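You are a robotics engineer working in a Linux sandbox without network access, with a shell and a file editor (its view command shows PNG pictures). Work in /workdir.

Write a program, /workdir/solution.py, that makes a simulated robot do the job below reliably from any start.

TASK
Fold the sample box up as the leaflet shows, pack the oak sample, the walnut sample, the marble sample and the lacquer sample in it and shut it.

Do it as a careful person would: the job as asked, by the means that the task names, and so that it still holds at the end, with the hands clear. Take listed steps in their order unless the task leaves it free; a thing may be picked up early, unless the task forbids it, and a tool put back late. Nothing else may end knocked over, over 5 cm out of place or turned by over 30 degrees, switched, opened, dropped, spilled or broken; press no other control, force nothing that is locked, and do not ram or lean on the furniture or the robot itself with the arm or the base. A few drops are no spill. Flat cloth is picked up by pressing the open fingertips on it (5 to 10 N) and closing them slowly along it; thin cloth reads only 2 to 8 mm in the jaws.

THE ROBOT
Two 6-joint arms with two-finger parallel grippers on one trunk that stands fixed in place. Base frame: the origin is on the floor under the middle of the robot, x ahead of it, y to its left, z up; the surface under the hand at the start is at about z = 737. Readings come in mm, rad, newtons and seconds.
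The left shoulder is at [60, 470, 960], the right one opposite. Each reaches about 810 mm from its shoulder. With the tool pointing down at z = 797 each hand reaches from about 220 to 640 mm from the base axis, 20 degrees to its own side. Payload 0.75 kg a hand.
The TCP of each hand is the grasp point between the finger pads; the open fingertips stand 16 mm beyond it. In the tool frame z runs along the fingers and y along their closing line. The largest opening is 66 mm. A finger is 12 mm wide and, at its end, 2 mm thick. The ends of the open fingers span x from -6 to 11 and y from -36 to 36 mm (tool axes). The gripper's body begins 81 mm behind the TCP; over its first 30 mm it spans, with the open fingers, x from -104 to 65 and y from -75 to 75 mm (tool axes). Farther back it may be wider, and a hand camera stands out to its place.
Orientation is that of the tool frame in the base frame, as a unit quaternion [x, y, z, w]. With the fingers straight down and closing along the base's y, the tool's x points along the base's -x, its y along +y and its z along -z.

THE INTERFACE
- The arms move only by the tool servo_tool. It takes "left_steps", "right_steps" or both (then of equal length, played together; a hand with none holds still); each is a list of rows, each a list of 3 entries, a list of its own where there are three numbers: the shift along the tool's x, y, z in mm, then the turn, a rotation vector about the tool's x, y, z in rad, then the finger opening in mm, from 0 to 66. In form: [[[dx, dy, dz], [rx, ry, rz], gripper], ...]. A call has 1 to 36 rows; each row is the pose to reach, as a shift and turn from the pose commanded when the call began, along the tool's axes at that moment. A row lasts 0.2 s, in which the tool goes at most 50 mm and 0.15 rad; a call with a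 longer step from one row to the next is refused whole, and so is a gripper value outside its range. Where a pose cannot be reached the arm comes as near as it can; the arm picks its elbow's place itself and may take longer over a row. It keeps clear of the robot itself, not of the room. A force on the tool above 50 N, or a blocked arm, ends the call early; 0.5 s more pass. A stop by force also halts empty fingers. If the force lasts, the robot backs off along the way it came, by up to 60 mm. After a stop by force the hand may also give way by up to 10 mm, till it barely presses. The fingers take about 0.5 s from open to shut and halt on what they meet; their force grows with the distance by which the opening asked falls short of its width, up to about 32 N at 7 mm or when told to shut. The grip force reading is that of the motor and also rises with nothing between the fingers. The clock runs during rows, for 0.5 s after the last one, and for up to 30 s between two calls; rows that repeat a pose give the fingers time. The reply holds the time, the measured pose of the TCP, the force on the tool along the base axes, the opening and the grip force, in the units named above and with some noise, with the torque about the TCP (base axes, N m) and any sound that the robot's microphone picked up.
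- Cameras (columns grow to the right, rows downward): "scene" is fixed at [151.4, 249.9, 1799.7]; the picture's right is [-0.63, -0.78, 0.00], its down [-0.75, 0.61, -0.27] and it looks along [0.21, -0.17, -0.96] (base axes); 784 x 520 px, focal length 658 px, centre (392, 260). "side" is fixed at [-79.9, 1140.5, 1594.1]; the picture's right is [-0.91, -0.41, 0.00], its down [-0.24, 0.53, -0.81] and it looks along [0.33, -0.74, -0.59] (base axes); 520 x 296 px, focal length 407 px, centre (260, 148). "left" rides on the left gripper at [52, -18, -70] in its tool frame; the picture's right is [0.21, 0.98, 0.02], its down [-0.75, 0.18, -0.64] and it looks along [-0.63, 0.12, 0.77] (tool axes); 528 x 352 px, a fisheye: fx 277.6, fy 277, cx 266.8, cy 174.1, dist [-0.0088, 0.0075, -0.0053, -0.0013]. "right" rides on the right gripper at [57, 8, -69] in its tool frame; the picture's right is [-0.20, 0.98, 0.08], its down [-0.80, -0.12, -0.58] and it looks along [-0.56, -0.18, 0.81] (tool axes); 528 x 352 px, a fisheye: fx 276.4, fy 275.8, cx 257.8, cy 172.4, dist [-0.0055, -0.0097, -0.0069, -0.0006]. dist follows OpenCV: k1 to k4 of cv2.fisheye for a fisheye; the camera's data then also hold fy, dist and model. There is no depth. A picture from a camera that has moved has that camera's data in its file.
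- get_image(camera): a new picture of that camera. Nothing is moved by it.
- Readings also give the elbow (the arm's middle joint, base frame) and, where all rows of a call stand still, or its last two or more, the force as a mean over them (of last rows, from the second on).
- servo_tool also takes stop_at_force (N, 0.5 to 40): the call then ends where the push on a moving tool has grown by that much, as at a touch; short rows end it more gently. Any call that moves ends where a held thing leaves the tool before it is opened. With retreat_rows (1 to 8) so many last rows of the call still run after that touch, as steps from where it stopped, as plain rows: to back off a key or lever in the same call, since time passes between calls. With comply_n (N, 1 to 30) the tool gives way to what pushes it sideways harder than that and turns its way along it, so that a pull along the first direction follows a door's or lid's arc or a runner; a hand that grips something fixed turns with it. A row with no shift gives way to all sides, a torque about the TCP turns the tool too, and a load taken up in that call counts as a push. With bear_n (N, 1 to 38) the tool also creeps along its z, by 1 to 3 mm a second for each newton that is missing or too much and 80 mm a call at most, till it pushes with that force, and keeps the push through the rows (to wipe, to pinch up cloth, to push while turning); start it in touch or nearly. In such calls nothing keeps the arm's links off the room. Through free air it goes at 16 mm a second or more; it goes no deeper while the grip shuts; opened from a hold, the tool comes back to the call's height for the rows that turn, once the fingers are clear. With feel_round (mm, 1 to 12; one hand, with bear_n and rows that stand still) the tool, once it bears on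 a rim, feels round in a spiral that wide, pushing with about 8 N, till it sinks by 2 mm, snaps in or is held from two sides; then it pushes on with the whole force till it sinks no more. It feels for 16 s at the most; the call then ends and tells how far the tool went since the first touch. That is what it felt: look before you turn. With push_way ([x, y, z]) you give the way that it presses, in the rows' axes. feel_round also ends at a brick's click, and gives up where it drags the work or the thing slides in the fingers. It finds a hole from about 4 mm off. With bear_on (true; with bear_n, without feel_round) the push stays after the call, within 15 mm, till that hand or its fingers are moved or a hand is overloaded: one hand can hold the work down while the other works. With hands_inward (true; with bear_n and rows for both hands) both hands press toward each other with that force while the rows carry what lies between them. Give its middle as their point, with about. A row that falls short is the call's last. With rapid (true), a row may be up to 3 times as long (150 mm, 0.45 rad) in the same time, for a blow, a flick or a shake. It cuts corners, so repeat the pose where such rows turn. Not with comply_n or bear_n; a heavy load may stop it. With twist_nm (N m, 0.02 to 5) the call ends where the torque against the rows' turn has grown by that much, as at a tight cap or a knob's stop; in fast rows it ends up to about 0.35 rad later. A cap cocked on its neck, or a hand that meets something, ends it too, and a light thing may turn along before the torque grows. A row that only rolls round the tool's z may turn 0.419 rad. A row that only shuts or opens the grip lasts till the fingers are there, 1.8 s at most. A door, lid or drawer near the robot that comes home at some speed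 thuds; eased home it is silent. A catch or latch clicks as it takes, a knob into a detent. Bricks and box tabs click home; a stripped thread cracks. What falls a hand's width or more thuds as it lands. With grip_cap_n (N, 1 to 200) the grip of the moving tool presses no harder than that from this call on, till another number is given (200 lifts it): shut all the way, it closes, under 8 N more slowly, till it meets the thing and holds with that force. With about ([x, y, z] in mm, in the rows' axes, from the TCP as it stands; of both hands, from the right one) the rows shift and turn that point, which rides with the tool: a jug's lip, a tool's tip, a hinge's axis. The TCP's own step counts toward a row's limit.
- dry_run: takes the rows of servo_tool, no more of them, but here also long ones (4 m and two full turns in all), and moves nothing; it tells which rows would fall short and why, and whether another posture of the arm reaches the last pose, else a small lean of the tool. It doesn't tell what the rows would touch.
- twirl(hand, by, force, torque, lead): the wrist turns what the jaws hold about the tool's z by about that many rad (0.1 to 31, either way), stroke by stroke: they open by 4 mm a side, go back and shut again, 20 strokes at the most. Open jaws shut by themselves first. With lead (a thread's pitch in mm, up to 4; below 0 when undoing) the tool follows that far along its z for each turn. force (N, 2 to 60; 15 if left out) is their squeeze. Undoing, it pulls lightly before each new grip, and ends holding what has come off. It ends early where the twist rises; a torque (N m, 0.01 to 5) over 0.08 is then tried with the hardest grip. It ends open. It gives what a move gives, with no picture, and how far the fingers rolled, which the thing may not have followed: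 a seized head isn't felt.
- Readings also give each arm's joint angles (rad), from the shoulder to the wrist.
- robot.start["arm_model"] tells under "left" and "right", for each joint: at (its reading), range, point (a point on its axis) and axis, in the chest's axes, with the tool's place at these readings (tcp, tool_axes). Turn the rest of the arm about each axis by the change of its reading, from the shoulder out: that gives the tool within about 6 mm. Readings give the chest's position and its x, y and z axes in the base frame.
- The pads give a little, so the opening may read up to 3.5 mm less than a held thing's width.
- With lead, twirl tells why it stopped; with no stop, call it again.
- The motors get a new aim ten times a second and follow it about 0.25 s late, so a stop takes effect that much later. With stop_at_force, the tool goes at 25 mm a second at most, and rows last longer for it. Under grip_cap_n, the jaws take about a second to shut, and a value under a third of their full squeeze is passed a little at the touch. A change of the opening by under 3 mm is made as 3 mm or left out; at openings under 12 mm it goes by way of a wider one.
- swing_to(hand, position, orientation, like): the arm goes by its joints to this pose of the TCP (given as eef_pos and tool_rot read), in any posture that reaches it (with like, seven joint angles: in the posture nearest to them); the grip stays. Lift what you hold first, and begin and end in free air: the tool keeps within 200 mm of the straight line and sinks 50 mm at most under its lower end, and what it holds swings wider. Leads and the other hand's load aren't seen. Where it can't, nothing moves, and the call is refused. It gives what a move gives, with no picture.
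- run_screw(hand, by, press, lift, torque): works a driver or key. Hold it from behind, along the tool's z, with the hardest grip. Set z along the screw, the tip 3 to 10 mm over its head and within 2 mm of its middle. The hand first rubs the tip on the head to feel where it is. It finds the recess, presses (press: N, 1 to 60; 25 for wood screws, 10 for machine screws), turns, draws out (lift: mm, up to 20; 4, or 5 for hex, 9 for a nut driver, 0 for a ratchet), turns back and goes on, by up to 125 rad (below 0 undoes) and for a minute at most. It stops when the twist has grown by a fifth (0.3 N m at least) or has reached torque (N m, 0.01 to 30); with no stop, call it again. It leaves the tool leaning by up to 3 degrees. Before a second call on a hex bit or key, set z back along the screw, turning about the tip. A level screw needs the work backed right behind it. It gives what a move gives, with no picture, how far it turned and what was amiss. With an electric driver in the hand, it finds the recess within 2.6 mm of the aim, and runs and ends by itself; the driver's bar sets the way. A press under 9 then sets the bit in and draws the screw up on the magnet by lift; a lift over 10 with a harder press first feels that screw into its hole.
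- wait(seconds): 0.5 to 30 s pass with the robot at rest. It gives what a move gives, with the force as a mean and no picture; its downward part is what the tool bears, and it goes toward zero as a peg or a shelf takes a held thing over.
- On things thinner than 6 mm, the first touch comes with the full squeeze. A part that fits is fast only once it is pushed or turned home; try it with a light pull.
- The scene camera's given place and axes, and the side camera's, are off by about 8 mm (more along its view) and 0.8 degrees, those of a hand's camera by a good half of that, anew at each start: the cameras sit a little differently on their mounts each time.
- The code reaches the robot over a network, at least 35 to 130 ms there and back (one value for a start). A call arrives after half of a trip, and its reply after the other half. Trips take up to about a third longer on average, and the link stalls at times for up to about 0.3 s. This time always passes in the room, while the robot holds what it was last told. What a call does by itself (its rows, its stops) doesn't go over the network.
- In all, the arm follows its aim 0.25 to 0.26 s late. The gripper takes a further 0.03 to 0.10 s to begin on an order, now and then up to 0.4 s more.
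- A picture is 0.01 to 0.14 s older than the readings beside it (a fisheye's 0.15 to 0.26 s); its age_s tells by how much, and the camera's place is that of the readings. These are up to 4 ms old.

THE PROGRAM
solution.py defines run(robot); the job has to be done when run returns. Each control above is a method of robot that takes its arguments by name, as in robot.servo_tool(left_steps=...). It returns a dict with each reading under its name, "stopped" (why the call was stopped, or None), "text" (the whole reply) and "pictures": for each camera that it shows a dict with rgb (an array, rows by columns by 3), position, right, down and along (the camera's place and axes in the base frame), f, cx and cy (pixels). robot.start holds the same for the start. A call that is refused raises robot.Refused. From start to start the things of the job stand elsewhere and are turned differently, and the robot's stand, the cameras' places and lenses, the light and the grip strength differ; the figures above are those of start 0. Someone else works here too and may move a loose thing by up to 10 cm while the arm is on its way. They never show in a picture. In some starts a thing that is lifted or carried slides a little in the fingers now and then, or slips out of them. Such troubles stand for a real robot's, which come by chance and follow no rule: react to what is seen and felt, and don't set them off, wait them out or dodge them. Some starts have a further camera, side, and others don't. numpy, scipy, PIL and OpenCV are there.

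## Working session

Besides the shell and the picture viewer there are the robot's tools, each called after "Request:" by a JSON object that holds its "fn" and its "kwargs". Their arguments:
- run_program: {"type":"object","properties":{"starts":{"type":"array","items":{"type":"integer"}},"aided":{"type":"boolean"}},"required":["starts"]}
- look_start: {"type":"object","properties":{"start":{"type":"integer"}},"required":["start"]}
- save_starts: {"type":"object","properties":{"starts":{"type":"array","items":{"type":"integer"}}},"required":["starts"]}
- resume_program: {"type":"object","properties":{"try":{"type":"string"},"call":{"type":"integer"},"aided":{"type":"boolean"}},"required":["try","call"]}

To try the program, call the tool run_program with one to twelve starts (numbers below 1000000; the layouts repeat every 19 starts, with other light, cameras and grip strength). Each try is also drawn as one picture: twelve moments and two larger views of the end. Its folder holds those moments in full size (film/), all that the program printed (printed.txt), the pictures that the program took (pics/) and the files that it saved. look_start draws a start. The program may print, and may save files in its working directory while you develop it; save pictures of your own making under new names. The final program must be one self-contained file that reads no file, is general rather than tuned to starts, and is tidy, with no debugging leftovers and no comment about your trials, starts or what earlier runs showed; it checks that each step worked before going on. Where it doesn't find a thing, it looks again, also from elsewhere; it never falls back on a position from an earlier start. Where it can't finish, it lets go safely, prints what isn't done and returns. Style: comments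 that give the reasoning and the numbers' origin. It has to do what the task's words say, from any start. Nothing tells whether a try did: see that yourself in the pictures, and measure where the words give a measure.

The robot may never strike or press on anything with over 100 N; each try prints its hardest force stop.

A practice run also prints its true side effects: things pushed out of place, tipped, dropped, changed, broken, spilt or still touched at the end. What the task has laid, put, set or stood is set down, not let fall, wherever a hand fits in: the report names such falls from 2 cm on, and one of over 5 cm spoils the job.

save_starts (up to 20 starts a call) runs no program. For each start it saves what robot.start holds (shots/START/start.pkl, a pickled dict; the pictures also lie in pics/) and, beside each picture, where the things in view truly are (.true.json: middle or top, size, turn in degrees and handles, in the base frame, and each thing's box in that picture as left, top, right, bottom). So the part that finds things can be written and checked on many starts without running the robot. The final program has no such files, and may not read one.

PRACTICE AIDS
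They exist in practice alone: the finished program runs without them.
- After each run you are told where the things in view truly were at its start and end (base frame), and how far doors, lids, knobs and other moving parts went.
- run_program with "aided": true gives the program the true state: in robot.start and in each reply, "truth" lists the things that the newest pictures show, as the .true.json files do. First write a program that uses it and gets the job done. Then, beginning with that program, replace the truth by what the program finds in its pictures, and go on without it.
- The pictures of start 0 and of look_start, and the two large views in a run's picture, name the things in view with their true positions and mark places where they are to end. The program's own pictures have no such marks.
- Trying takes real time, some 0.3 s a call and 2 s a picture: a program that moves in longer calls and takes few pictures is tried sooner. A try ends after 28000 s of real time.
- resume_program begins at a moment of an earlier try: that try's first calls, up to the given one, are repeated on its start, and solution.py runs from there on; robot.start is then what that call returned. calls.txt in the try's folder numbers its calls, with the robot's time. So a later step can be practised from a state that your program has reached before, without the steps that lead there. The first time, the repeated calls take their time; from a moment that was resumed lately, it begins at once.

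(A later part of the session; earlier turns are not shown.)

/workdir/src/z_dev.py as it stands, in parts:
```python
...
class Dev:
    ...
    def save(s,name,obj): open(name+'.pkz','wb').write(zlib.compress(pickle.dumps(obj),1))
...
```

Request:
{"fn": "run_program", "kwargs": {"starts": [6001,6007,6008,6010,6011,6012,6013,6015,6017,6018,6020]}}

```text
start 6001: the program ran to its end; ended at 1883 s after 831 calls; force stops 0; side effects: none; picture: runs/162_start6001/film.png
truly, at the start (base frame, mm): sample box middle [477.0, 244.0, 733.0], turned -3.0 degrees; oak sample middle [411.0, -27.0, 740.0], turned -142.0 degrees; sample box inside top [477.0, 245.0, 734.0], turned -3.0 degrees; walnut sample middle [282.0, -92.0, 740.0], turned 72.0 degrees; marble sample middle [298.0, 6.0, 740.0], turned -16.0 degrees; lacquer sample middle [535.0, -5.0, 740.0], turned 61.0 degrees; sample box back wall middle [482.0, 354.0, 733.0], turned to -0.0 degrees (shut 90.0, open 0.0); sample box left back ear middle [367.0, 359.0, 733.0], turned to 0.0 degrees (shut 90.0, open 0.0); sample box lid middle [487.0, 460.0, 733.0], turned to 0.0 degrees (shut 90.0, open 0.0); sample box right back ear middle [597.0, 349.0, 733.0], turned to 0.0 degrees (shut 90.0, open 0.0); sample box left side middle [361.0, 249.0, 733.0], turned to 0.0 degrees (shut 90.0, open 0.0); sample box left lid wing middle [381.0, 468.0, 733.0], turned to 0.0 degrees (shut 90.0, open 0.0); sample box right lid wing middle [592.0, 458.0, 733.0], turned to 0.0 degrees (shut 90.0, open 0.0); sample box right side middle [592.0, 239.0, 733.0], turned to 0.0 degrees (shut 90.0, open 0.0); leaflet middle [718.0, 438.0, 864.0], turned -91.0 degrees; sample box inner wall middle [469.0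, 79.0, 733.0], turned to 0.0 degrees (shut 90.0, open 0.0)
truly, at the end (base frame, mm): sample box middle [404.0, -32.0, 733.0], turned -2.0 degrees; oak sample middle [442.0, 13.0, 743.0], turned 178.0 degrees; sample box inside top [404.0, -31.0, 734.0], turned -2.0 degrees; walnut sample middle [371.0, 12.0, 743.0], turned 178.0 degrees; marble sample middle [438.0, -60.0, 743.0], turned 0.0 degrees; lacquer sample middle [370.0, -60.0, 743.0], turned -1.0 degrees; sample box wall top middle [401.0, -116.0, 781.0], turned to 91.6 degrees (shut 90.0, open 0.0); sample box left front ear middle [339.0, -114.0, 757.0], turned to 89.6 degrees (shut 90.0, open 0.0); sample box front wall middle [401.0, -119.0, 757.0], turned to 89.4 degrees (shut 90.0, open 0.0); sample box inner wall middle [402.0, -112.0, 757.0], turned to 87.6 degrees (shut 90.0, open 0.0); sample box lid flap middle [402.0, -107.0, 761.0], turned to 86.9 degrees (shut 90.0, open 0.0); sample box right front ear middle [464.0, -117.0, 757.0], turned to 89.6 degrees (shut 90.0, open 0.0); sample box left back ear middle [342.0, 53.0, 757.0], turned to 89.4 degrees (shut 90.0, open 0.0); sample box left side middle [312.0, -30.0, 757.0], turned to 89.6 degrees (shut 90.0, open 0.0); sample box back wall middle [406.0, 55.0, 757.0], turned to 87.4 degrees (shut 90.0, open 0.0); sample box left lid wing middle [318.0, -26.0, 762.0], turned to 92.9 degrees (shut 90.0, open 0.0)
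truly, parts that move: sample box back wall turns from 90 (shut) to 0 (open) degrees: -0 at the start, -1.6 to 90.6 on the way, 87.4 at the end; sample box left back ear turns from 90 (shut) to 0 (open) degrees: 0 at the start, -1.2 to 153 on the way, 89.4 at the end; sample box lid turns from 90 (shut) to 0 (open) degrees: 0 at the start, -3.6 to 92.7 on the way, 92.7 at the end; sample box right back ear turns from 90 (shut) to 0 (open) degrees: 0 at the start, -0.5 to 154.8 on the way, 89.4 at the end; sample box left side turns from 90 (shut) to 0 (open) degrees: 0 at the start, 0 to 134.9 on the way, 89.6 at the end; sample box left lid wing turns from 90 (shut) to 0 (open) degrees: 0 at the start, 0 to 156.4 on the way, 92.9 at the end; sample box right lid wing turns from 90 (shut) to 0 (open) degrees: 0 at the start, 0 to 153.3 on the way, 91 at the end; sample box right side turns from 90 (shut) to 0 (open) degrees: 0 at the start, 0 to 134.4 on the way, 89.6 at the end

start 6007: the program ran to its end; ended at 1939 s after 811 calls; force stops 0; side effects: none; picture: runs/162_start6007/film.png
truly, at the start (base frame, mm): sample box middle [424.0, 181.0, 735.0], turned 3.0 degrees; oak sample middle [276.0, -15.0, 743.0], turned 98.0 degrees; sample box inside top [424.0, 182.0, 736.0], turned 3.0 degrees; walnut sample middle [410.0, -159.0, 743.0], turned -80.0 degrees; marble sample middle [541.0, -130.0, 743.0], turned 77.0 degrees; lacquer sample middle [433.0, -62.0, 743.0], turned 95.0 degrees; sample box back wall middle [418.0, 291.0, 735.0], turned to -0.0 degrees (shut 90.0, open 0.0); sample box left back ear middle [303.0, 284.0, 735.0], turned to 0.0 degrees (shut 90.0, open 0.0); sample box left side middle [309.0, 174.0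, 735.0], turned to 0.0 degrees (shut 90.0, open 0.0); sample box right back ear middle [533.0, 297.0, 735.0], turned to 0.0 degrees (shut 90.0, open 0.0); sample box right side middle [540.0, 187.0, 735.0], turned to 0.0 degrees (shut 90.0, open 0.0); sample box lid middle [412.0, 397.0, 735.0], turned to 0.0 degrees (shut 90.0, open 0.0); sample box front wall middle [430.0, 70.0, 735.0], turned to -0.0 degrees (shut 90.0, open 0.0); sample box inner wall middle [433.0, 16.0, 735.0], turned to 0.0 degrees (shut 90.0, open 0.0); sample box left lid wing middle [306.0, 394.0, 735.0], turned to 0.0 degrees (shut 90.0, open 0.0); sample box left front ear middle [315.0, 62.0, 735.0], turned to -0.0 degrees (shut 90.0, open 0.0)
truly, at the end (base frame, mm): sample box middle [401.0, -24.0, 735.0], turned -2.0 degrees; oak sample middle [434.0, 14.0, 746.0], turned -1.0 degrees; sample box inside top [402.0, -22.0, 736.0], turned -2.0 degrees; walnut sample middle [368.0, 17.0, 746.0], turned -2.0 degrees; marble sample middle [368.0, -53.0, 746.0], turned 176.0 degrees; lacquer sample middle [433.0, -56.0, 746.0], turned 178.0 degrees; sample box wall top middle [398.0, -107.0, 783.0], turned to 90.9 degrees (shut 90.0, open 0.0); sample box left front ear middle [336.0, -105.0, 759.0], turned to 89.6 degrees (shut 90.0, open 0.0); sample box front wall middle [398.0, -111.0, 759.0], turned to 89.4 degrees (shut 90.0, open 0.0); sample box inner wall middle [399.0, -104.0, 759.0], turned to 88.3 degrees (shut 90.0, open 0.0); sample box lid flap middle [399.0, -99.0, 763.0], turned to 86.9 degrees (shut 90.0, open 0.0); sample box left back ear middle [340.0, 62.0, 759.0], turned to 89.4 degrees (shut 90.0, open 0.0); sample box right front ear middle [461.0, -109.0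, 759.0], turned to 89.6 degrees (shut 90.0, open 0.0); sample box back wall middle [405.0, 64.0, 759.0], turned to 87.4 degrees (shut 90.0, open 0.0); sample box left side middle [310.0, -21.0, 759.0], turned to 89.6 degrees (shut 90.0, open 0.0); sample box left lid wing middle [316.0, -17.0, 764.0], turned to 93.2 degrees (shut 90.0, open 0.0)
truly, parts that move: sample box back wall turns from 90 (shut) to 0 (open) degrees: -0 at the start, -1.5 to 90.6 on the way, 87.4 at the end; sample box left back ear turns from 90 (shut) to 0 (open) degrees: 0 at the start, -3.8 to 153.7 on the way, 89.4 at the end; sample box left side turns from 90 (shut) to 0 (open) degrees: 0 at the start, 0 to 136.3 on the way, 89.6 at the end; sample box right back ear turns from 90 (shut) to 0 (open) degrees: 0 at the start, -0.3 to 159.5 on the way, 89.4 at the end; sample box right side turns from 90 (shut) to 0 (open) degrees: 0 at the start, 0 to 131.4 on the way, 89.6 at the end; sample box lid turns from 90 (shut) to 0 (open) degrees: 0 at the start, -1.6 to 92.7 on the way, 92.7 at the end; sample box front wall turns from 90 (shut) to 0 (open) degrees: -0 at the start, -0.1 to 93.2 on the way, 89.4 at the end; sample box inner wall turns from 90 (shut) to 0 (open) degrees: 0 at the start, -0.3 to 108.2 on the way, 88.3 at the end

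start 6008: the program ran to its end; ended at 1676 s after 716 calls; force stops 0; side effects: none; picture: runs/162_start6008/film.png
truly, at the start (base frame, mm): sample box middle [411.0, 119.0, 733.0], turned 6.0 degrees; oak sample middle [558.0, -128.0, 740.0], turned 19.0 degrees; sample box inside top [411.0, 120.0, 734.0], turned 6.0 degrees; walnut sample middle [422.0, -217.0, 740.0], turned -43.0 degrees; marble sample middle [517.0, -280.0, 740.0], turned -156.0 degrees; lacquer sample middle [331.0, -157.0, 740.0], turned 121.0 degrees; sample box inner wall middle [430.0, -45.0, 733.0], turned to 0.0 degrees (shut 90.0, open 0.0); sample box wall top middle [427.0, -19.0, 733.0], turned to -0.0 degrees (shut 90.0, open 0.0); sample box left side middle [296.0, 105.0, 733.0], turned to 0.0 degrees (shut 90.0, open 0.0); sample box left front ear middle [309.0, -6.0, 733.0], turned to -0.0 degrees (shut 90.0, open 0.0); sample box front wall middle [424.0, 8.0, 733.0], turned to -0.0 degrees (shut 90.0, open 0.0); sample box left back ear middle [284.0, 215.0, 733.0], turned to 0.0 degrees (shut 90.0, open 0.0); sample box back wall middle [399.0, 229.0, 733.0], turned to -0.0 degrees (shut 90.0, open 0.0); sample box right front ear middle [539.0, 20.0, 733.0], turned to -0.0 degrees (shut 90.0, open 0.0); sample box right side middle [526.0, 132.0, 733.0], turned to 0.0 degrees (shut 90.0, open 0.0); sample box left lid wing middle [281.0, 325.0, 733.0], turned to 0.0 degrees (shut 90.0, open 0.0)
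truly, at the end (base frame, mm): sample box middle [405.0, -21.0, 733.0], turned 0.0 degrees; oak sample middle [438.0, 18.0, 743.0], turned 1.0 degrees; sample box inside top [405.0, -20.0, 734.0], turned 0.0 degrees; walnut sample middle [373.0, 21.0, 743.0], turned 0.0 degrees; marble sample middle [372.0, -51.0, 743.0], turned -180.0 degrees; lacquer sample middle [438.0, -52.0, 743.0], turned -178.0 degrees; sample box left front ear middle [342.0, -105.0, 757.0], turned to 89.6 degrees (shut 90.0, open 0.0); sample box wall top middle [405.0, -105.0, 781.0], turned to 87.6 degrees (shut 90.0, open 0.0); sample box front wall middle [405.0, -108.0, 757.0], turned to 89.4 degrees (shut 90.0, open 0.0); sample box inner wall middle [405.0, -101.0, 757.0], turned to 91.6 degrees (shut 90.0, open 0.0); sample box lid flap middle [405.0, -97.0, 761.0], turned to 87.0 degrees (shut 90.0, open 0.0); sample box left back ear middle [340.0, 62.0, 757.0], turned to 89.4 degrees (shut 90.0, open 0.0); sample box right front ear middle [467.0, -105.0, 757.0], turned to 89.6 degrees (shut 90.0, open 0.0); sample box back wall middle [405.0, 66.0, 757.0], turned to 87.4 degrees (shut 90.0, open 0.0); sample box left side middle [313.0, -21.0, 757.0], turned to 89.6 degrees (shut 90.0, open 0.0); sample box left lid wing middle [318.0, -17.0, 762.0], turned to 91.3 degrees (shut 90.0, open 0.0)
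truly, parts that move: sample box inner wall turns from 90 (shut) to 0 (open) degrees: 0 at the start, -0.3 to 125 on the way, 91.6 at the end; sample box wall top turns from 90 (shut) to 0 (open) degrees: -0 at the start, -0 to 93.9 on the way, 87.6 at the end; sample box left side turns from 90 (shut) to 0 (open) degrees: 0 at the start, 0 to 136.1 on the way, 89.6 at the end; sample box left front ear turns from 90 (shut) to 0 (open) degrees: -0 at the start, -3.3 to 144.6 on the way, 89.6 at the end; sample box front wall turns from 90 (shut) to 0 (open) degrees: -0 at the start, -0.1 to 90.6 on the way, 89.4 at the end; sample box left back ear turns from 90 (shut) to 0 (open) degrees: 0 at the start, -3.2 to 155.2 on the way, 89.4 at the end; sample box back wall turns from 90 (shut) to 0 (open) degrees: -0 at the start, -1.6 to 90.6 on the way, 87.4 at the end; sample box right front ear turns from 90 (shut) to 0 (open) degrees: -0 at the start, -0.3 to 148.5 on the way, 89.6 at the end

start 6010: the program ran to its end; ended at 1945 s after 833 calls; force stops 0; side effects: none; picture: runs/162_start6010/film.png
truly, at the start (base frame, mm): sample box middle [345.0, 307.0, 740.0], turned 17.0 degrees; oak sample middle [500.0, 26.0, 748.0], turned -1.0 degrees; sample box inside top [344.0, 308.0, 742.0], turned 17.0 degrees; walnut sample middle [383.0, -49.0, 748.0], turned -178.0 degrees; marble sample middle [270.0, -27.0, 748.0], turned 157.0 degrees; lacquer sample middle [477.0, -122.0, 748.0], turned 107.0 degrees; sample box right side middle [455.0, 341.0, 740.0], turned to 0.0 degrees (shut 90.0, open 0.0); leaflet middle [648.0, 406.0, 871.0], turned -76.0 degrees; sample box inner wall middle [393.0, 149.0, 740.0], turned to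 0.0 degrees (shut 90.0, open 0.0); sample box right back ear middle [422.0, 446.0, 740.0], turned to 0.0 degrees (shut 90.0, open 0.0); sample box right front ear middle [488.0, 233.0, 740.0], turned to -0.0 degrees (shut 90.0, open 0.0); sample box wall top middle [385.0, 175.0, 740.0], turned to -0.0 degrees (shut 90.0, open 0.0); sample box left front ear middle [267.0, 165.0, 740.0], turned to -0.0 degrees (shut 90.0, open 0.0); sample box back wall middle [312.0, 413.0, 740.0], turned to -0.0 degrees (shut 90.0, open 0.0); sample box front wall middle [377.0, 201.0, 740.0], turned to -0.0 degrees (shut 90.0, open 0.0); sample box right lid wing middle [381.0, 547.0, 740.0], turned to 0.0 degrees (shut 90.0, open 0.0)
truly, at the end (base frame, mm): sample box middle [400.0, -29.0, 740.0], turned 1.0 degrees; oak sample middle [435.0, 11.0, 751.0], turned 2.0 degrees; sample box inside top [400.0, -27.0, 742.0], turned 1.0 degrees; walnut sample middle [368.0, 10.0, 751.0], turned -178.0 degrees; lacquer sample middle [437.0, -60.0, 751.0], turned -179.0 degrees; sample box left front ear middle [338.0, -113.0, 765.0], turned to 89.6 degrees (shut 90.0, open 0.0); sample box wall top middle [401.0, -113.0, 788.0], turned to 89.9 degrees (shut 90.0, open 0.0); sample box front wall middle [401.0, -116.0, 764.0], turned to 89.4 degrees (shut 90.0, open 0.0); sample box inner wall middle [401.0, -109.0, 765.0], turned to 89.2 degrees (shut 90.0, open 0.0); sample box lid flap middle [401.0, -104.0, 768.0], turned to 86.8 degrees (shut 90.0, open 0.0); leaflet middle [648.0, 406.0, 871.0], turned -76.0 degrees; sample box left back ear middle [334.0, 54.0, 764.0], turned to 89.4 degrees (shut 90.0, open 0.0); sample box back wall middle [399.0, 59.0, 764.0], turned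 to 87.4 degrees (shut 90.0, open 0.0); sample box left side middle [308.0, -30.0, 764.0], turned to 89.6 degrees (shut 90.0, open 0.0); sample box left lid wing middle [313.0, -26.0, 769.0], turned to 92.0 degrees (shut 90.0, open 0.0); sample box lid middle [400.0, -22.0, 788.0], turned to 92.8 degrees (shut 90.0, open 0.0)
truly, parts that move: sample box right side turns from 90 (shut) to 0 (open) degrees: 0 at the start, 0 to 134.9 on the way, 89.6 at the end; sample box inner wall turns from 90 (shut) to 0 (open) degrees: 0 at the start, -0.3 to 119.6 on the way, 89.2 at the end; sample box right back ear turns from 90 (shut) to 0 (open) degrees: 0 at the start, -1.4 to 155.4 on the way, 89.4 at the end; sample box right front ear turns from 90 (shut) to 0 (open) degrees: -0 at the start, -1.3 to 145.6 on the way, 89.6 at the end; sample box wall top turns from 90 (shut) to 0 (open) degrees: -0 at the start, -0 to 93.2 on the way, 89.9 at the end; sample box left front ear turns from 90 (shut) to 0 (open) degrees: -0 at the start, -1.3 to 142.8 on the way, 89.6 at the end; sample box back wall turns from 90 (shut) to 0 (open) degrees: -0 at the start, -1.4 to 90.6 on the way, 87.4 at the end; sample box front wall turns from 90 (shut) to 0 (open) degrees: -0 at the start, -0.1 to 93.7 on the way, 89.4 at the end

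start 6011: the program ran to its end; ended at 1762 s after 742 calls; force stops 0; side effects: none; picture: runs/162_start6011/film.png
truly, at the start (base frame, mm): sample box middle [379.0, 164.0, 734.0], turned 13.0 degrees; oak sample middle [431.0, -102.0, 741.0], turned 3.0 degrees; sample box inside top [379.0, 166.0, 735.0], turned 13.0 degrees; walnut sample middle [492.0, -225.0, 741.0], turned -179.0 degrees; marble sample middle [391.0, -264.0, 741.0], turned -126.0 degrees; lacquer sample middle [316.0, -112.0, 741.0], turned 12.0 degrees; sample box front wall middle [403.0, 56.0, 734.0], turned to -0.0 degrees (shut 90.0, open 0.0); sample box left front ear middle [291.0, 29.0, 734.0], turned to -0.0 degrees (shut 90.0, open 0.0); sample box wall top middle [409.0, 29.0, 734.0], turned to -0.0 degrees (shut 90.0, open 0.0); sample box left side middle [266.0, 139.0, 734.0], turned to 0.0 degrees (shut 90.0, open 0.0); sample box inner wall middle [415.0, 3.0, 734.0], turned to 0.0 degrees (shut 90.0, open 0.0); sample box right front ear middle [516.0, 80.0, 734.0], turned to -0.0 degrees (shut 90.0, open 0.0); sample box right side middle [492.0, 190.0, 734.0], turned to 0.0 degrees (shut 90.0, open 0.0); sample box back wall middle [355.0, 272.0, 734.0], turned to -0.0 degrees (shut 90.0, open 0.0); sample box left back ear middle [242.0, 246.0, 734.0], turned to 0.0 degrees (shut 90.0, open 0.0); sample box right back ear middle [467.0, 297.0, 734.0], turned to 0.0 degrees (shut 90.0, open 0.0)
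truly, at the end (base frame, mm): sample box middle [401.0, -31.0, 734.0], turned 1.0 degrees; oak sample middle [436.0, 13.0, 744.0], turned 1.0 degrees; sample box inside top [401.0, -29.0, 735.0], turned 1.0 degrees; walnut sample middle [370.0, 10.0, 744.0], turned -179.0 degrees; marble sample middle [437.0, -61.0, 744.0], turned 2.0 degrees; lacquer sample middle [371.0, -65.0, 744.0], turned 1.0 degrees; sample box left front ear middle [341.0, -116.0, 758.0], turned to 89.6 degrees (shut 90.0, open 0.0); sample box wall top middle [403.0, -114.0, 782.0], turned to 89.0 degrees (shut 90.0, open 0.0); sample box front wall middle [403.0, -117.0, 758.0], turned to 89.4 degrees (shut 90.0, open 0.0); sample box inner wall middle [403.0, -110.0, 758.0], turned to 90.1 degrees (shut 90.0, open 0.0); sample box lid flap middle [403.0, -106.0, 762.0], turned to 86.9 degrees (shut 90.0, open 0.0); sample box right front ear middle [466.0, -112.0, 758.0], turned to 89.6 degrees (shut 90.0, open 0.0); sample box left back ear middle [334.0, 51.0, 758.0], turned to 89.4 degrees (shut 90.0, open 0.0); sample box back wall middle [399.0, 57.0, 758.0], turned to 87.4 degrees (shut 90.0, open 0.0); sample box left side middle [309.0, -33.0, 758.0], turned to 89.6 degrees (shut 90.0, open 0.0); sample box left lid wing middle [315.0, -29.0, 763.0], turned to 92.4 degrees (shut 90.0, open 0.0)
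truly, parts that move: sample box front wall turns from 90 (shut) to 0 (open) degrees: -0 at the start, -0.1 to 90.7 on the way, 89.4 at the end; sample box left front ear turns from 90 (shut) to 0 (open) degrees: -0 at the start, -3.1 to 143.1 on the way, 89.6 at the end; sample box wall top turns from 90 (shut) to 0 (open) degrees: -0 at the start, -0.1 to 93.9 on the way, 89 at the end; sample box left side turns from 90 (shut) to 0 (open) degrees: 0 at the start, 0 to 136 on the way, 89.6 at the end; sample box inner wall turns from 90 (shut) to 0 (open) degrees: 0 at the start, -0.2 to 124.3 on the way, 90.1 at the end; sample box right front ear turns from 90 (shut) to 0 (open) degrees: -0 at the start, -0.1 to 147.8 on the way, 89.6 at the end; sample box right side turns from 90 (shut) to 0 (open) degrees: 0 at the start, 0 to 132.7 on the way, 89.6 at the end; sample box back wall turns from 90 (shut) to 0 (open) degrees: -0 at the start, -2.1 to 90.6 on the way, 87.4 at the end

start 6012: the program ran to its end; ended at 1847 s after 802 calls; force stops 0; side effects: none; picture: runs/162_start6012/film.png
truly, at the start (base frame, mm): sample box middle [374.0, 224.0, 732.0], turned 8.0 degrees; oak sample middle [386.0, -147.0, 739.0], turned 111.0 degrees; sample box inside top [374.0, 226.0, 733.0], turned 8.0 degrees; walnut sample middle [297.0, -45.0, 739.0], turned -160.0 degrees; marble sample middle [510.0, -135.0, 739.0], turned -128.0 degrees; lacquer sample middle [313.0, -211.0, 739.0], turned 168.0 degrees; sample box left front ear middle [275.0, 97.0, 732.0], turned to -0.0 degrees (shut 90.0, open 0.0); sample box front wall middle [389.0, 114.0, 732.0], turned to -0.0 degrees (shut 90.0, open 0.0); sample box wall top middle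 [393.0, 87.0, 732.0], turned to -0.0 degrees (shut 90.0, open 0.0); sample box left side middle [260.0, 208.0, 732.0], turned to 0.0 degrees (shut 90.0, open 0.0); sample box inner wall middle [397.0, 60.0, 732.0], turned to 0.0 degrees (shut 90.0, open 0.0); sample box right front ear middle [504.0, 128.0, 732.0], turned to -0.0 degrees (shut 90.0, open 0.0); sample box right side middle [489.0, 240.0, 732.0], turned to 0.0 degrees (shut 90.0, open 0.0); sample box left back ear middle [245.0, 317.0, 732.0], turned to 0.0 degrees (shut 90.0, open 0.0); sample box back wall middle [359.0, 334.0, 732.0], turned to -0.0 degrees (shut 90.0, open 0.0); sample box right back ear middle [473.0, 349.0, 732.0], turned to 0.0 degrees (shut 90.0, open 0.0)
truly, at the end (base frame, mm): sample box middle [402.0, -18.0, 732.0], turned 0.0 degrees; oak sample middle [437.0, 21.0, 742.0], turned 179.0 degrees; sample box inside top [402.0, -16.0, 733.0], turned 0.0 degrees; walnut sample middle [368.0, 23.0, 742.0], turned -180.0 degrees; marble sample middle [367.0, -50.0, 742.0], turned -1.0 degrees; lacquer sample middle [433.0, -52.0, 742.0], turned 180.0 degrees; sample box wall top middle [401.0, -101.0, 780.0], turned to 88.8 degrees (shut 90.0, open 0.0); sample box left front ear middle [339.0, -101.0, 756.0], turned to 89.6 degrees (shut 90.0, open 0.0); sample box front wall middle [401.0, -105.0, 756.0], turned to 89.4 degrees (shut 90.0, open 0.0); sample box inner wall middle [401.0, -98.0, 756.0], turned to 90.3 degrees (shut 90.0, open 0.0); sample box lid flap middle [401.0, -93.0, 760.0], turned to 86.9 degrees (shut 90.0, open 0.0); sample box left back ear middle [338.0, 66.0, 756.0], turned to 89.4 degrees (shut 90.0, open 0.0); sample box right front ear middle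 [464.0, -102.0, 756.0], turned to 89.6 degrees (shut 90.0, open 0.0); sample box back wall middle [402.0, 70.0, 756.0], turned to 87.4 degrees (shut 90.0, open 0.0); sample box right back ear middle [467.0, 65.0, 756.0], turned to 89.4 degrees (shut 90.0, open 0.0); sample box left side middle [310.0, -17.0, 756.0], turned to 89.6 degrees (shut 90.0, open 0.0)
truly, parts that move: sample box left front ear turns from 90 (shut) to 0 (open) degrees: -0 at the start, -0.3 to 141.1 on the way, 89.6 at the end; sample box front wall turns from 90 (shut) to 0 (open) degrees: -0 at the start, -0.1 to 90.7 on the way, 89.4 at the end; sample box wall top turns from 90 (shut) to 0 (open) degrees: -0 at the start, -0.1 to 93.9 on the way, 88.8 at the end; sample box left side turns from 90 (shut) to 0 (open) degrees: 0 at the start, 0 to 134.3 on the way, 89.6 at the end; sample box inner wall turns from 90 (shut) to 0 (open) degrees: 0 at the start, -0.4 to 123 on the way, 90.3 at the end; sample box right front ear turns from 90 (shut) to 0 (open) degrees: -0 at the start, -0.8 to 150.1 on the way, 89.6 at the end; sample box right side turns from 90 (shut) to 0 (open) degrees: 0 at the start, 0 to 134.5 on the way, 89.6 at the end; sample box left back ear turns from 90 (shut) to 0 (open) degrees: 0 at the start, -0.3 to 155 on the way, 89.4 at the end

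start 6013: the simulator could not run this start; take another

start 6015: the program ran to its end; ended at 1799 s after 766 calls; force stops 0; side effects: none; picture: runs/162_start6015/film.png
truly, at the start (base frame, mm): sample box middle [403.0, 100.0, 733.0], turned 20.0 degrees; oak sample middle [577.0, -250.0, 740.0], turned 61.0 degrees; sample box inside top [402.0, 101.0, 735.0], turned 20.0 degrees; walnut sample middle [507.0, -172.0, 740.0], turned -176.0 degrees; marble sample middle [467.0, -295.0, 740.0], turned 35.0 degrees; lacquer sample middle [331.0, -172.0, 740.0], turned -84.0 degrees; sample box inner wall middle [458.0, -56.0, 733.0], turned to -0.0 degrees (shut 90.0, open 0.0); sample box left front ear middle [332.0, -45.0, 733.0], turned to -0.0 degrees (shut 90.0, open 0.0); sample box wall top middle [449.0, -30.0, 733.0], turned to -0.0 degrees (shut 90.0, open 0.0); sample box left side middle [294.0, 61.0, 733.0], turned to 0.0 degrees (shut 90.0, open 0.0); sample box front wall middle [440.0, -5.0, 733.0], turned to -0.0 degrees (shut 90.0, open 0.0); sample box left back ear middle [257.0, 165.0, 733.0], turned to 0.0 degrees (shut 90.0, open 0.0); sample box back wall middle [366.0, 204.0, 733.0], turned to -0.0 degrees (shut 90.0, open 0.0); sample box left lid wing middle [230.0, 271.0, 733.0], turned to 0.0 degrees (shut 90.0, open 0.0); sample box right front ear middle [549.0, 33.0, 733.0], turned to -0.0 degrees (shut 90.0, open 0.0); sample box lid middle [330.0, 303.0, 733.0], turned to 0.0 degrees (shut 90.0, open 0.0)
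truly, at the end (base frame, mm): sample box middle [400.0, -30.0, 733.0], turned -1.0 degrees; oak sample middle [434.0, 12.0, 743.0], turned -179.0 degrees; sample box inside top [400.0, -28.0, 735.0], turned -1.0 degrees; walnut sample middle [367.0, 10.0, 743.0], turned 179.0 degrees; marble sample middle [433.0, -59.0, 743.0], turned 179.0 degrees; lacquer sample middle [366.0, -61.0, 743.0], turned -1.0 degrees; sample box wall top middle [399.0, -113.0, 781.0], turned to 87.6 degrees (shut 90.0, open 0.0); sample box left front ear middle [336.0, -112.0, 757.0], turned to 89.6 degrees (shut 90.0, open 0.0); sample box front wall middle [399.0, -117.0, 757.0], turned to 89.4 degrees (shut 90.0, open 0.0); sample box inner wall middle [399.0, -109.0, 758.0], turned to 91.6 degrees (shut 90.0, open 0.0); sample box lid flap middle [399.0, -105.0, 761.0], turned to 86.9 degrees (shut 90.0, open 0.0); sample box right front ear middle [461.0, -114.0, 757.0], turned to 89.6 degrees (shut 90.0, open 0.0); sample box left back ear middle [336.0, 54.0, 757.0], turned to 89.4 degrees (shut 90.0, open 0.0); sample box back wall middle [401.0, 58.0, 757.0], turned to 87.4 degrees (shut 90.0, open 0.0); sample box left side middle [308.0, -29.0, 757.0], turned to 89.6 degrees (shut 90.0, open 0.0); sample box left lid wing middle [313.0, -25.0, 763.0], turned to 92.1 degrees (shut 90.0, open 0.0)
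truly, parts that move: sample box inner wall turns from 90 (shut) to 0 (open) degrees: -0 at the start, -0.2 to 120.7 on the way, 91.6 at the end; sample box left front ear turns from 90 (shut) to 0 (open) degrees: -0 at the start, -3.5 to 141.4 on the way, 89.6 at the end; sample box wall top turns from 90 (shut) to 0 (open) degrees: -0 at the start, -0 to 94.1 on the way, 87.6 at the end; sample box left side turns from 90 (shut) to 0 (open) degrees: 0 at the start, 0 to 136.2 on the way, 89.6 at the end; sample box front wall turns from 90 (shut) to 0 (open) degrees: -0 at the start, -0.1 to 90.6 on the way, 89.4 at the end; sample box left back ear turns from 90 (shut) to 0 (open) degrees: 0 at the start, -3.5 to 151.8 on the way, 89.4 at the end; sample box back wall turns from 90 (shut) to 0 (open) degrees: -0 at the start, -0.5 to 90.6 on the way, 87.4 at the end; sample box left lid wing turns from 90 (shut) to 0 (open) degrees: 0 at the start, -0.2 to 155.3 on the way, 92.1 at the end

start 6017: the simulator could not run this start; take another

start 6018: the program ran to its end; ended at 2116 s after 950 calls; force stops 1, the hardest at 56 N; side effects: none; picture: runs/162_start6018/film.png
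truly, at the start (base frame, mm): sample box middle [399.0, 244.0, 738.0], turned 7.0 degrees; oak sample middle [419.0, -22.0, 746.0], turned 65.0 degrees; sample box inside top [399.0, 246.0, 740.0], turned 7.0 degrees; walnut sample middle [294.0, -173.0, 746.0], turned -64.0 degrees; marble sample middle [284.0, -67.0, 746.0], turned 9.0 degrees; lacquer sample middle [429.0, -147.0, 746.0], turned 76.0 degrees; sample box front wall middle [413.0, 134.0, 738.0], turned to -0.0 degrees (shut 90.0, open 0.0); sample box left side middle [285.0, 230.0, 738.0], turned to 0.0 degrees (shut 90.0, open 0.0); sample box wall top middle [417.0, 107.0, 738.0], turned to -0.0 degrees (shut 90.0, open 0.0); sample box left front ear middle [299.0, 118.0, 738.0], turned to -0.0 degrees (shut 90.0, open 0.0); sample box inner wall middle [420.0, 80.0, 738.0], turned to 0.0 degrees (shut 90.0, open 0.0); sample box right side middle [514.0, 259.0, 738.0], turned to 0.0 degrees (shut 90.0, open 0.0); sample box back wall middle [385.0, 354.0, 738.0], turned to -0.0 degrees (shut 90.0, open 0.0); sample box right front ear middle [528.0, 147.0, 738.0], turned to -0.0 degrees (shut 90.0, open 0.0); sample box left back ear middle [271.0, 339.0, 738.0], turned to 0.0 degrees (shut 90.0, open 0.0); sample box right back ear middle [500.0, 368.0, 738.0], turned to 0.0 degrees (shut 90.0, open 0.0)
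truly, at the end (base frame, mm): sample box middle [389.0, -40.0, 738.0], turned 1.0 degrees; oak sample middle [425.0, 4.0, 749.0], turned -179.0 degrees; sample box inside top [389.0, -38.0, 740.0], turned 1.0 degrees; walnut sample middle [359.0, 3.0, 749.0], turned 1.0 degrees; marble sample middle [359.0, -70.0, 749.0], turned 1.0 degrees; lacquer sample middle [426.0, -66.0, 749.0], turned -178.0 degrees; sample box wall top middle [390.0, -123.0, 786.0], turned to 89.7 degrees (shut 90.0, open 0.0); sample box left front ear middle [328.0, -124.0, 762.0], turned to 89.6 degrees (shut 90.0, open 0.0); sample box front wall middle [390.0, -127.0, 762.0], turned to 89.4 degrees (shut 90.0, open 0.0); sample box inner wall middle [390.0, -119.0, 763.0], turned to 89.4 degrees (shut 90.0, open 0.0); sample box lid flap middle [390.0, -115.0, 766.0], turned to 86.9 degrees (shut 90.0, open 0.0); sample box right front ear middle [453.0, -122.0, 762.0], turned to 89.6 degrees (shut 90.0, open 0.0); sample box left side middle [298.0, -41.0, 762.0], turned to 89.6 degrees (shut 90.0, open 0.0); sample box left lid wing middle [303.0, -37.0, 767.0], turned to 93.3 degrees (shut 90.0, open 0.0); sample box left back ear middle [323.0, 43.0, 762.0], turned to 89.4 degrees (shut 90.0, open 0.0); sample box lid middle [389.0, -33.0, 786.0], turned to 92.7 degrees (shut 90.0, open 0.0)
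truly, parts that move: sample box front wall turns from 90 (shut) to 0 (open) degrees: -0 at the start, -3.1 to 90.7 on the way, 89.4 at the end; sample box left side turns from 90 (shut) to 0 (open) degrees: 0 at the start, 0 to 131.8 on the way, 89.6 at the end; sample box wall top turns from 90 (shut) to 0 (open) degrees: -0 at the start, -0.1 to 94 on the way, 89.7 at the end; sample box left front ear turns from 90 (shut) to 0 (open) degrees: -0 at the start, -0.5 to 145 on the way, 89.6 at the end; sample box inner wall turns from 90 (shut) to 0 (open) degrees: 0 at the start, -1.1 to 124.6 on the way, 89.4 at the end; sample box right side turns from 90 (shut) to 0 (open) degrees: 0 at the start, 0 to 134.2 on the way, 89.6 at the end; sample box back wall turns from 90 (shut) to 0 (open) degrees: -0 at the start, -1.5 to 90.6 on the way, 87.4 at the end; sample box right front ear turns from 90 (shut) to 0 (open) degrees: -0 at the start, -0.3 to 147.5 on the way, 89.6 at the end

start 6020: the simulator could not run this start; take another
```

```bash
cd /workdir && for s in 6013 6017 6020; do echo == $s; ls -la --time-style=full-iso runs/162_start$s 2>&1 | tail -6; tail -3 runs/162_start$s/calls.txt; ls runs/162_start$s/pics | tail -2; done; ls -la --time-style=full-iso runs/162_*/calls.txt; ls runs/162_start6010/pics | grep png | tail -24 | tr '\n' ' '; free -m
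```

```text
== 6013
drwxr-xr-x   4 agent agent   4096 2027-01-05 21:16:45.568886198 +0000 .
drwxr-xr-x 341 agent agent  12288 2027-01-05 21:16:59.096886692 +0000 ..
drwxr-xr-x   2 agent agent  36864 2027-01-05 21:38:09.804933135 +0000 .link
drwxr-xr-x   2 agent agent   4096 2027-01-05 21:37:16.355706111 +0000 pics
-rw-r--r--   1 agent agent      0 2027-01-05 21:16:45.549801583 +0000 printed.txt
-rw-r--r--   1 agent agent 127608 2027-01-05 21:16:45.232998852 +0000 solution.py
613_left.json
613_left.png
== 6017
drwxr-xr-x   4 agent agent   4096 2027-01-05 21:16:31.320885677 +0000 .
drwxr-xr-x 341 agent agent  12288 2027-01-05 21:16:59.096886692 +0000 ..
drwxr-xr-x   2 agent agent  36864 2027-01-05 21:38:09.796933135 +0000 .link
drwxr-xr-x   2 agent agent  12288 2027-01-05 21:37:44.492939264 +0000 pics
-rw-r--r--   1 agent agent      0 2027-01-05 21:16:31.299447852 +0000 printed.txt
-rw-r--r--   1 agent agent 127608 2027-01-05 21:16:30.990357821 +0000 solution.py
668_left.json
668_left.png
== 6020
drwxr-xr-x   4 agent agent   4096 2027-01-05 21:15:52.572884261 +0000 .
drwxr-xr-x 341 agent agent  12288 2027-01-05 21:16:59.096886692 +0000 ..
drwxr-xr-x   2 agent agent  36864 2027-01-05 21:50:19.084959790 +0000 .link
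drwxr-xr-x   2 agent agent  12288 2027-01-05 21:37:41.616385806 +0000 pics
-rw-r--r--   1 agent agent      0 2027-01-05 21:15:52.544501742 +0000 printed.txt
-rw-r--r--   1 agent agent 127608 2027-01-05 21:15:52.259644979 +0000 solution.py
684_right.json
684_right.png
-rw-r--r-- 1 agent agent 19033 1970-01-01 00:00:00.000000000 +0000 runs/162_start6001/calls.txt
-rw-r--r-- 1 agent agent 18578 1970-01-01 00:00:00.000000000 +0000 runs/162_start6007/calls.txt
-rw-r--r-- 1 agent agent 16330 1970-01-01 00:00:00.000000000 +0000 runs/162_start6008/calls.txt
-rw-r--r-- 1 agent agent 19079 1970-01-01 00:00:00.000000000 +0000 runs/162_start6010/calls.txt
-rw-r--r-- 1 agent agent 16944 1970-01-01 00:00:00.000000000 +0000 runs/162_start6011/calls.txt
-rw-r--r-- 1 agent agent 18325 1970-01-01 00:00:00.000000000 +0000 runs/162_start6012/calls.txt
-rw-r--r-- 1 agent agent 17525 1970-01-01 00:00:00.000000000 +0000 runs/162_start6015/calls.txt
-rw-r--r-- 1 agent agent 21814 1970-01-01 00:00:00.000000000 +0000 runs/162_start6018/calls.txt
733_left.png 735_left.png 747_left.png 749_left.png 759_left.png 761_left.png 766_right.png 769_right.png 786_right.png 788_right.png 793_right.png 808_right.png 810_right.png 814_right.png 827_right.png 829_right.png 833_right.png 847_right.png 856_left.png 858_left.png 866_right.png 870_right.png 895_right.png 897_right.png                total        used        free      shared  buff/cache   available
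Mem:            3984         351        3660          13         193        3633
Swap:              0           0           0tail: cannot open 'runs/162_start6013/calls.txt' for reading: No such file or directory
tail: cannot open 'runs/162_start6017/calls.txt' for reading: No such file or directory
tail: cannot open 'runs/162_start6020/calls.txt' for reading: No such file or directory
```

View /workdir/runs/162_start6010/film.png

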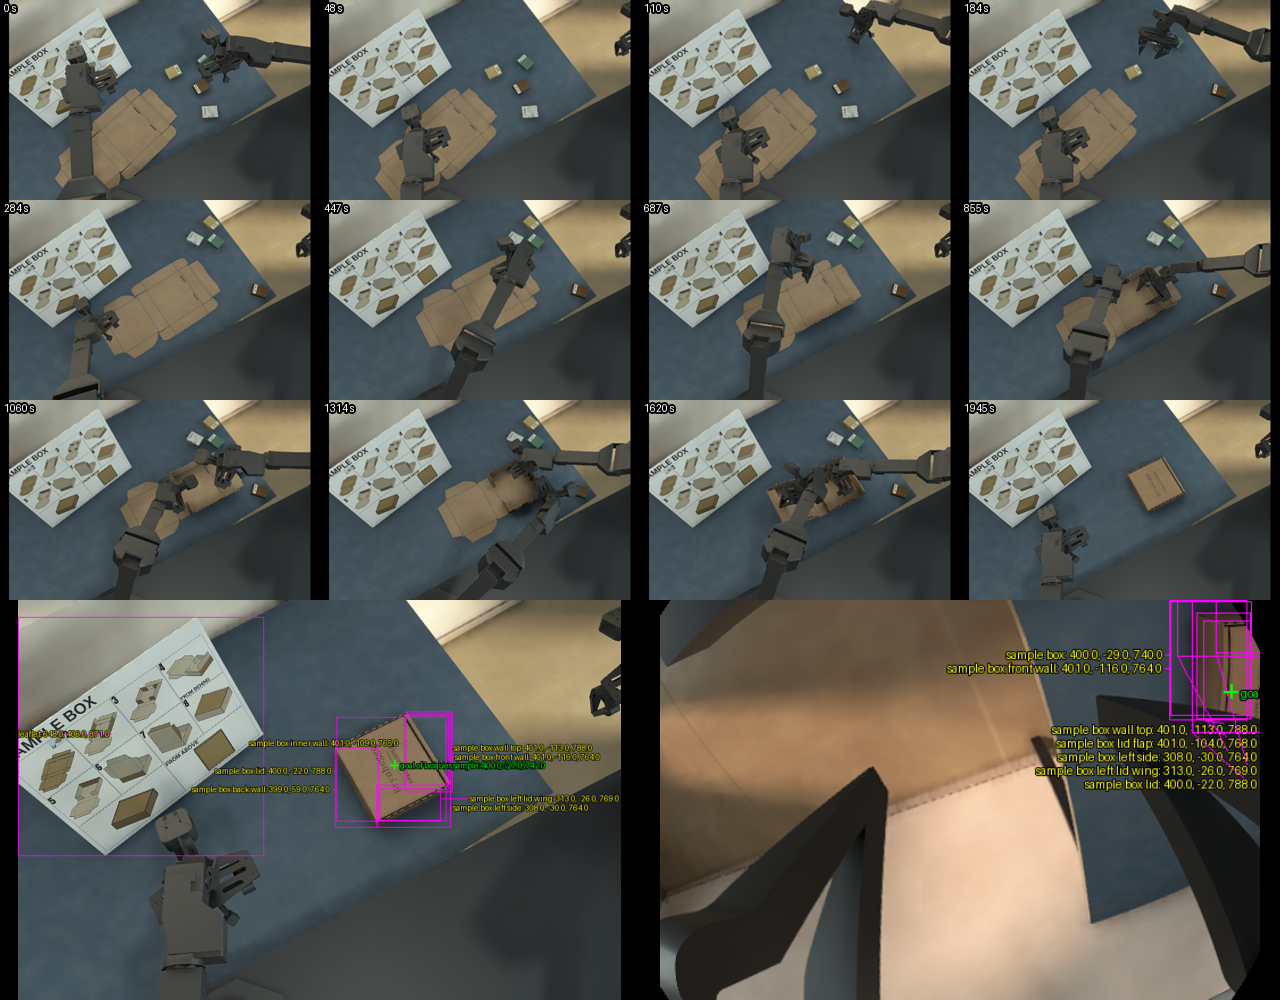

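```bash
cd /workdir && python3 - <<'E'
from PIL import Image
import numpy as np
fs=['6010/pics/847_right','6013/pics/613_left','6017/pics/668_left','6020/pics/684_right']
ims=[np.array(Image.open('runs/162_start'+f+'.png').convert('RGB')) for f in fs]
Image.fromarray(np.vstack([np.hstack(ims[:2]),np.hstack(ims[2:])])).save('tmp/s.png')
E
```

```text
(no output)
```

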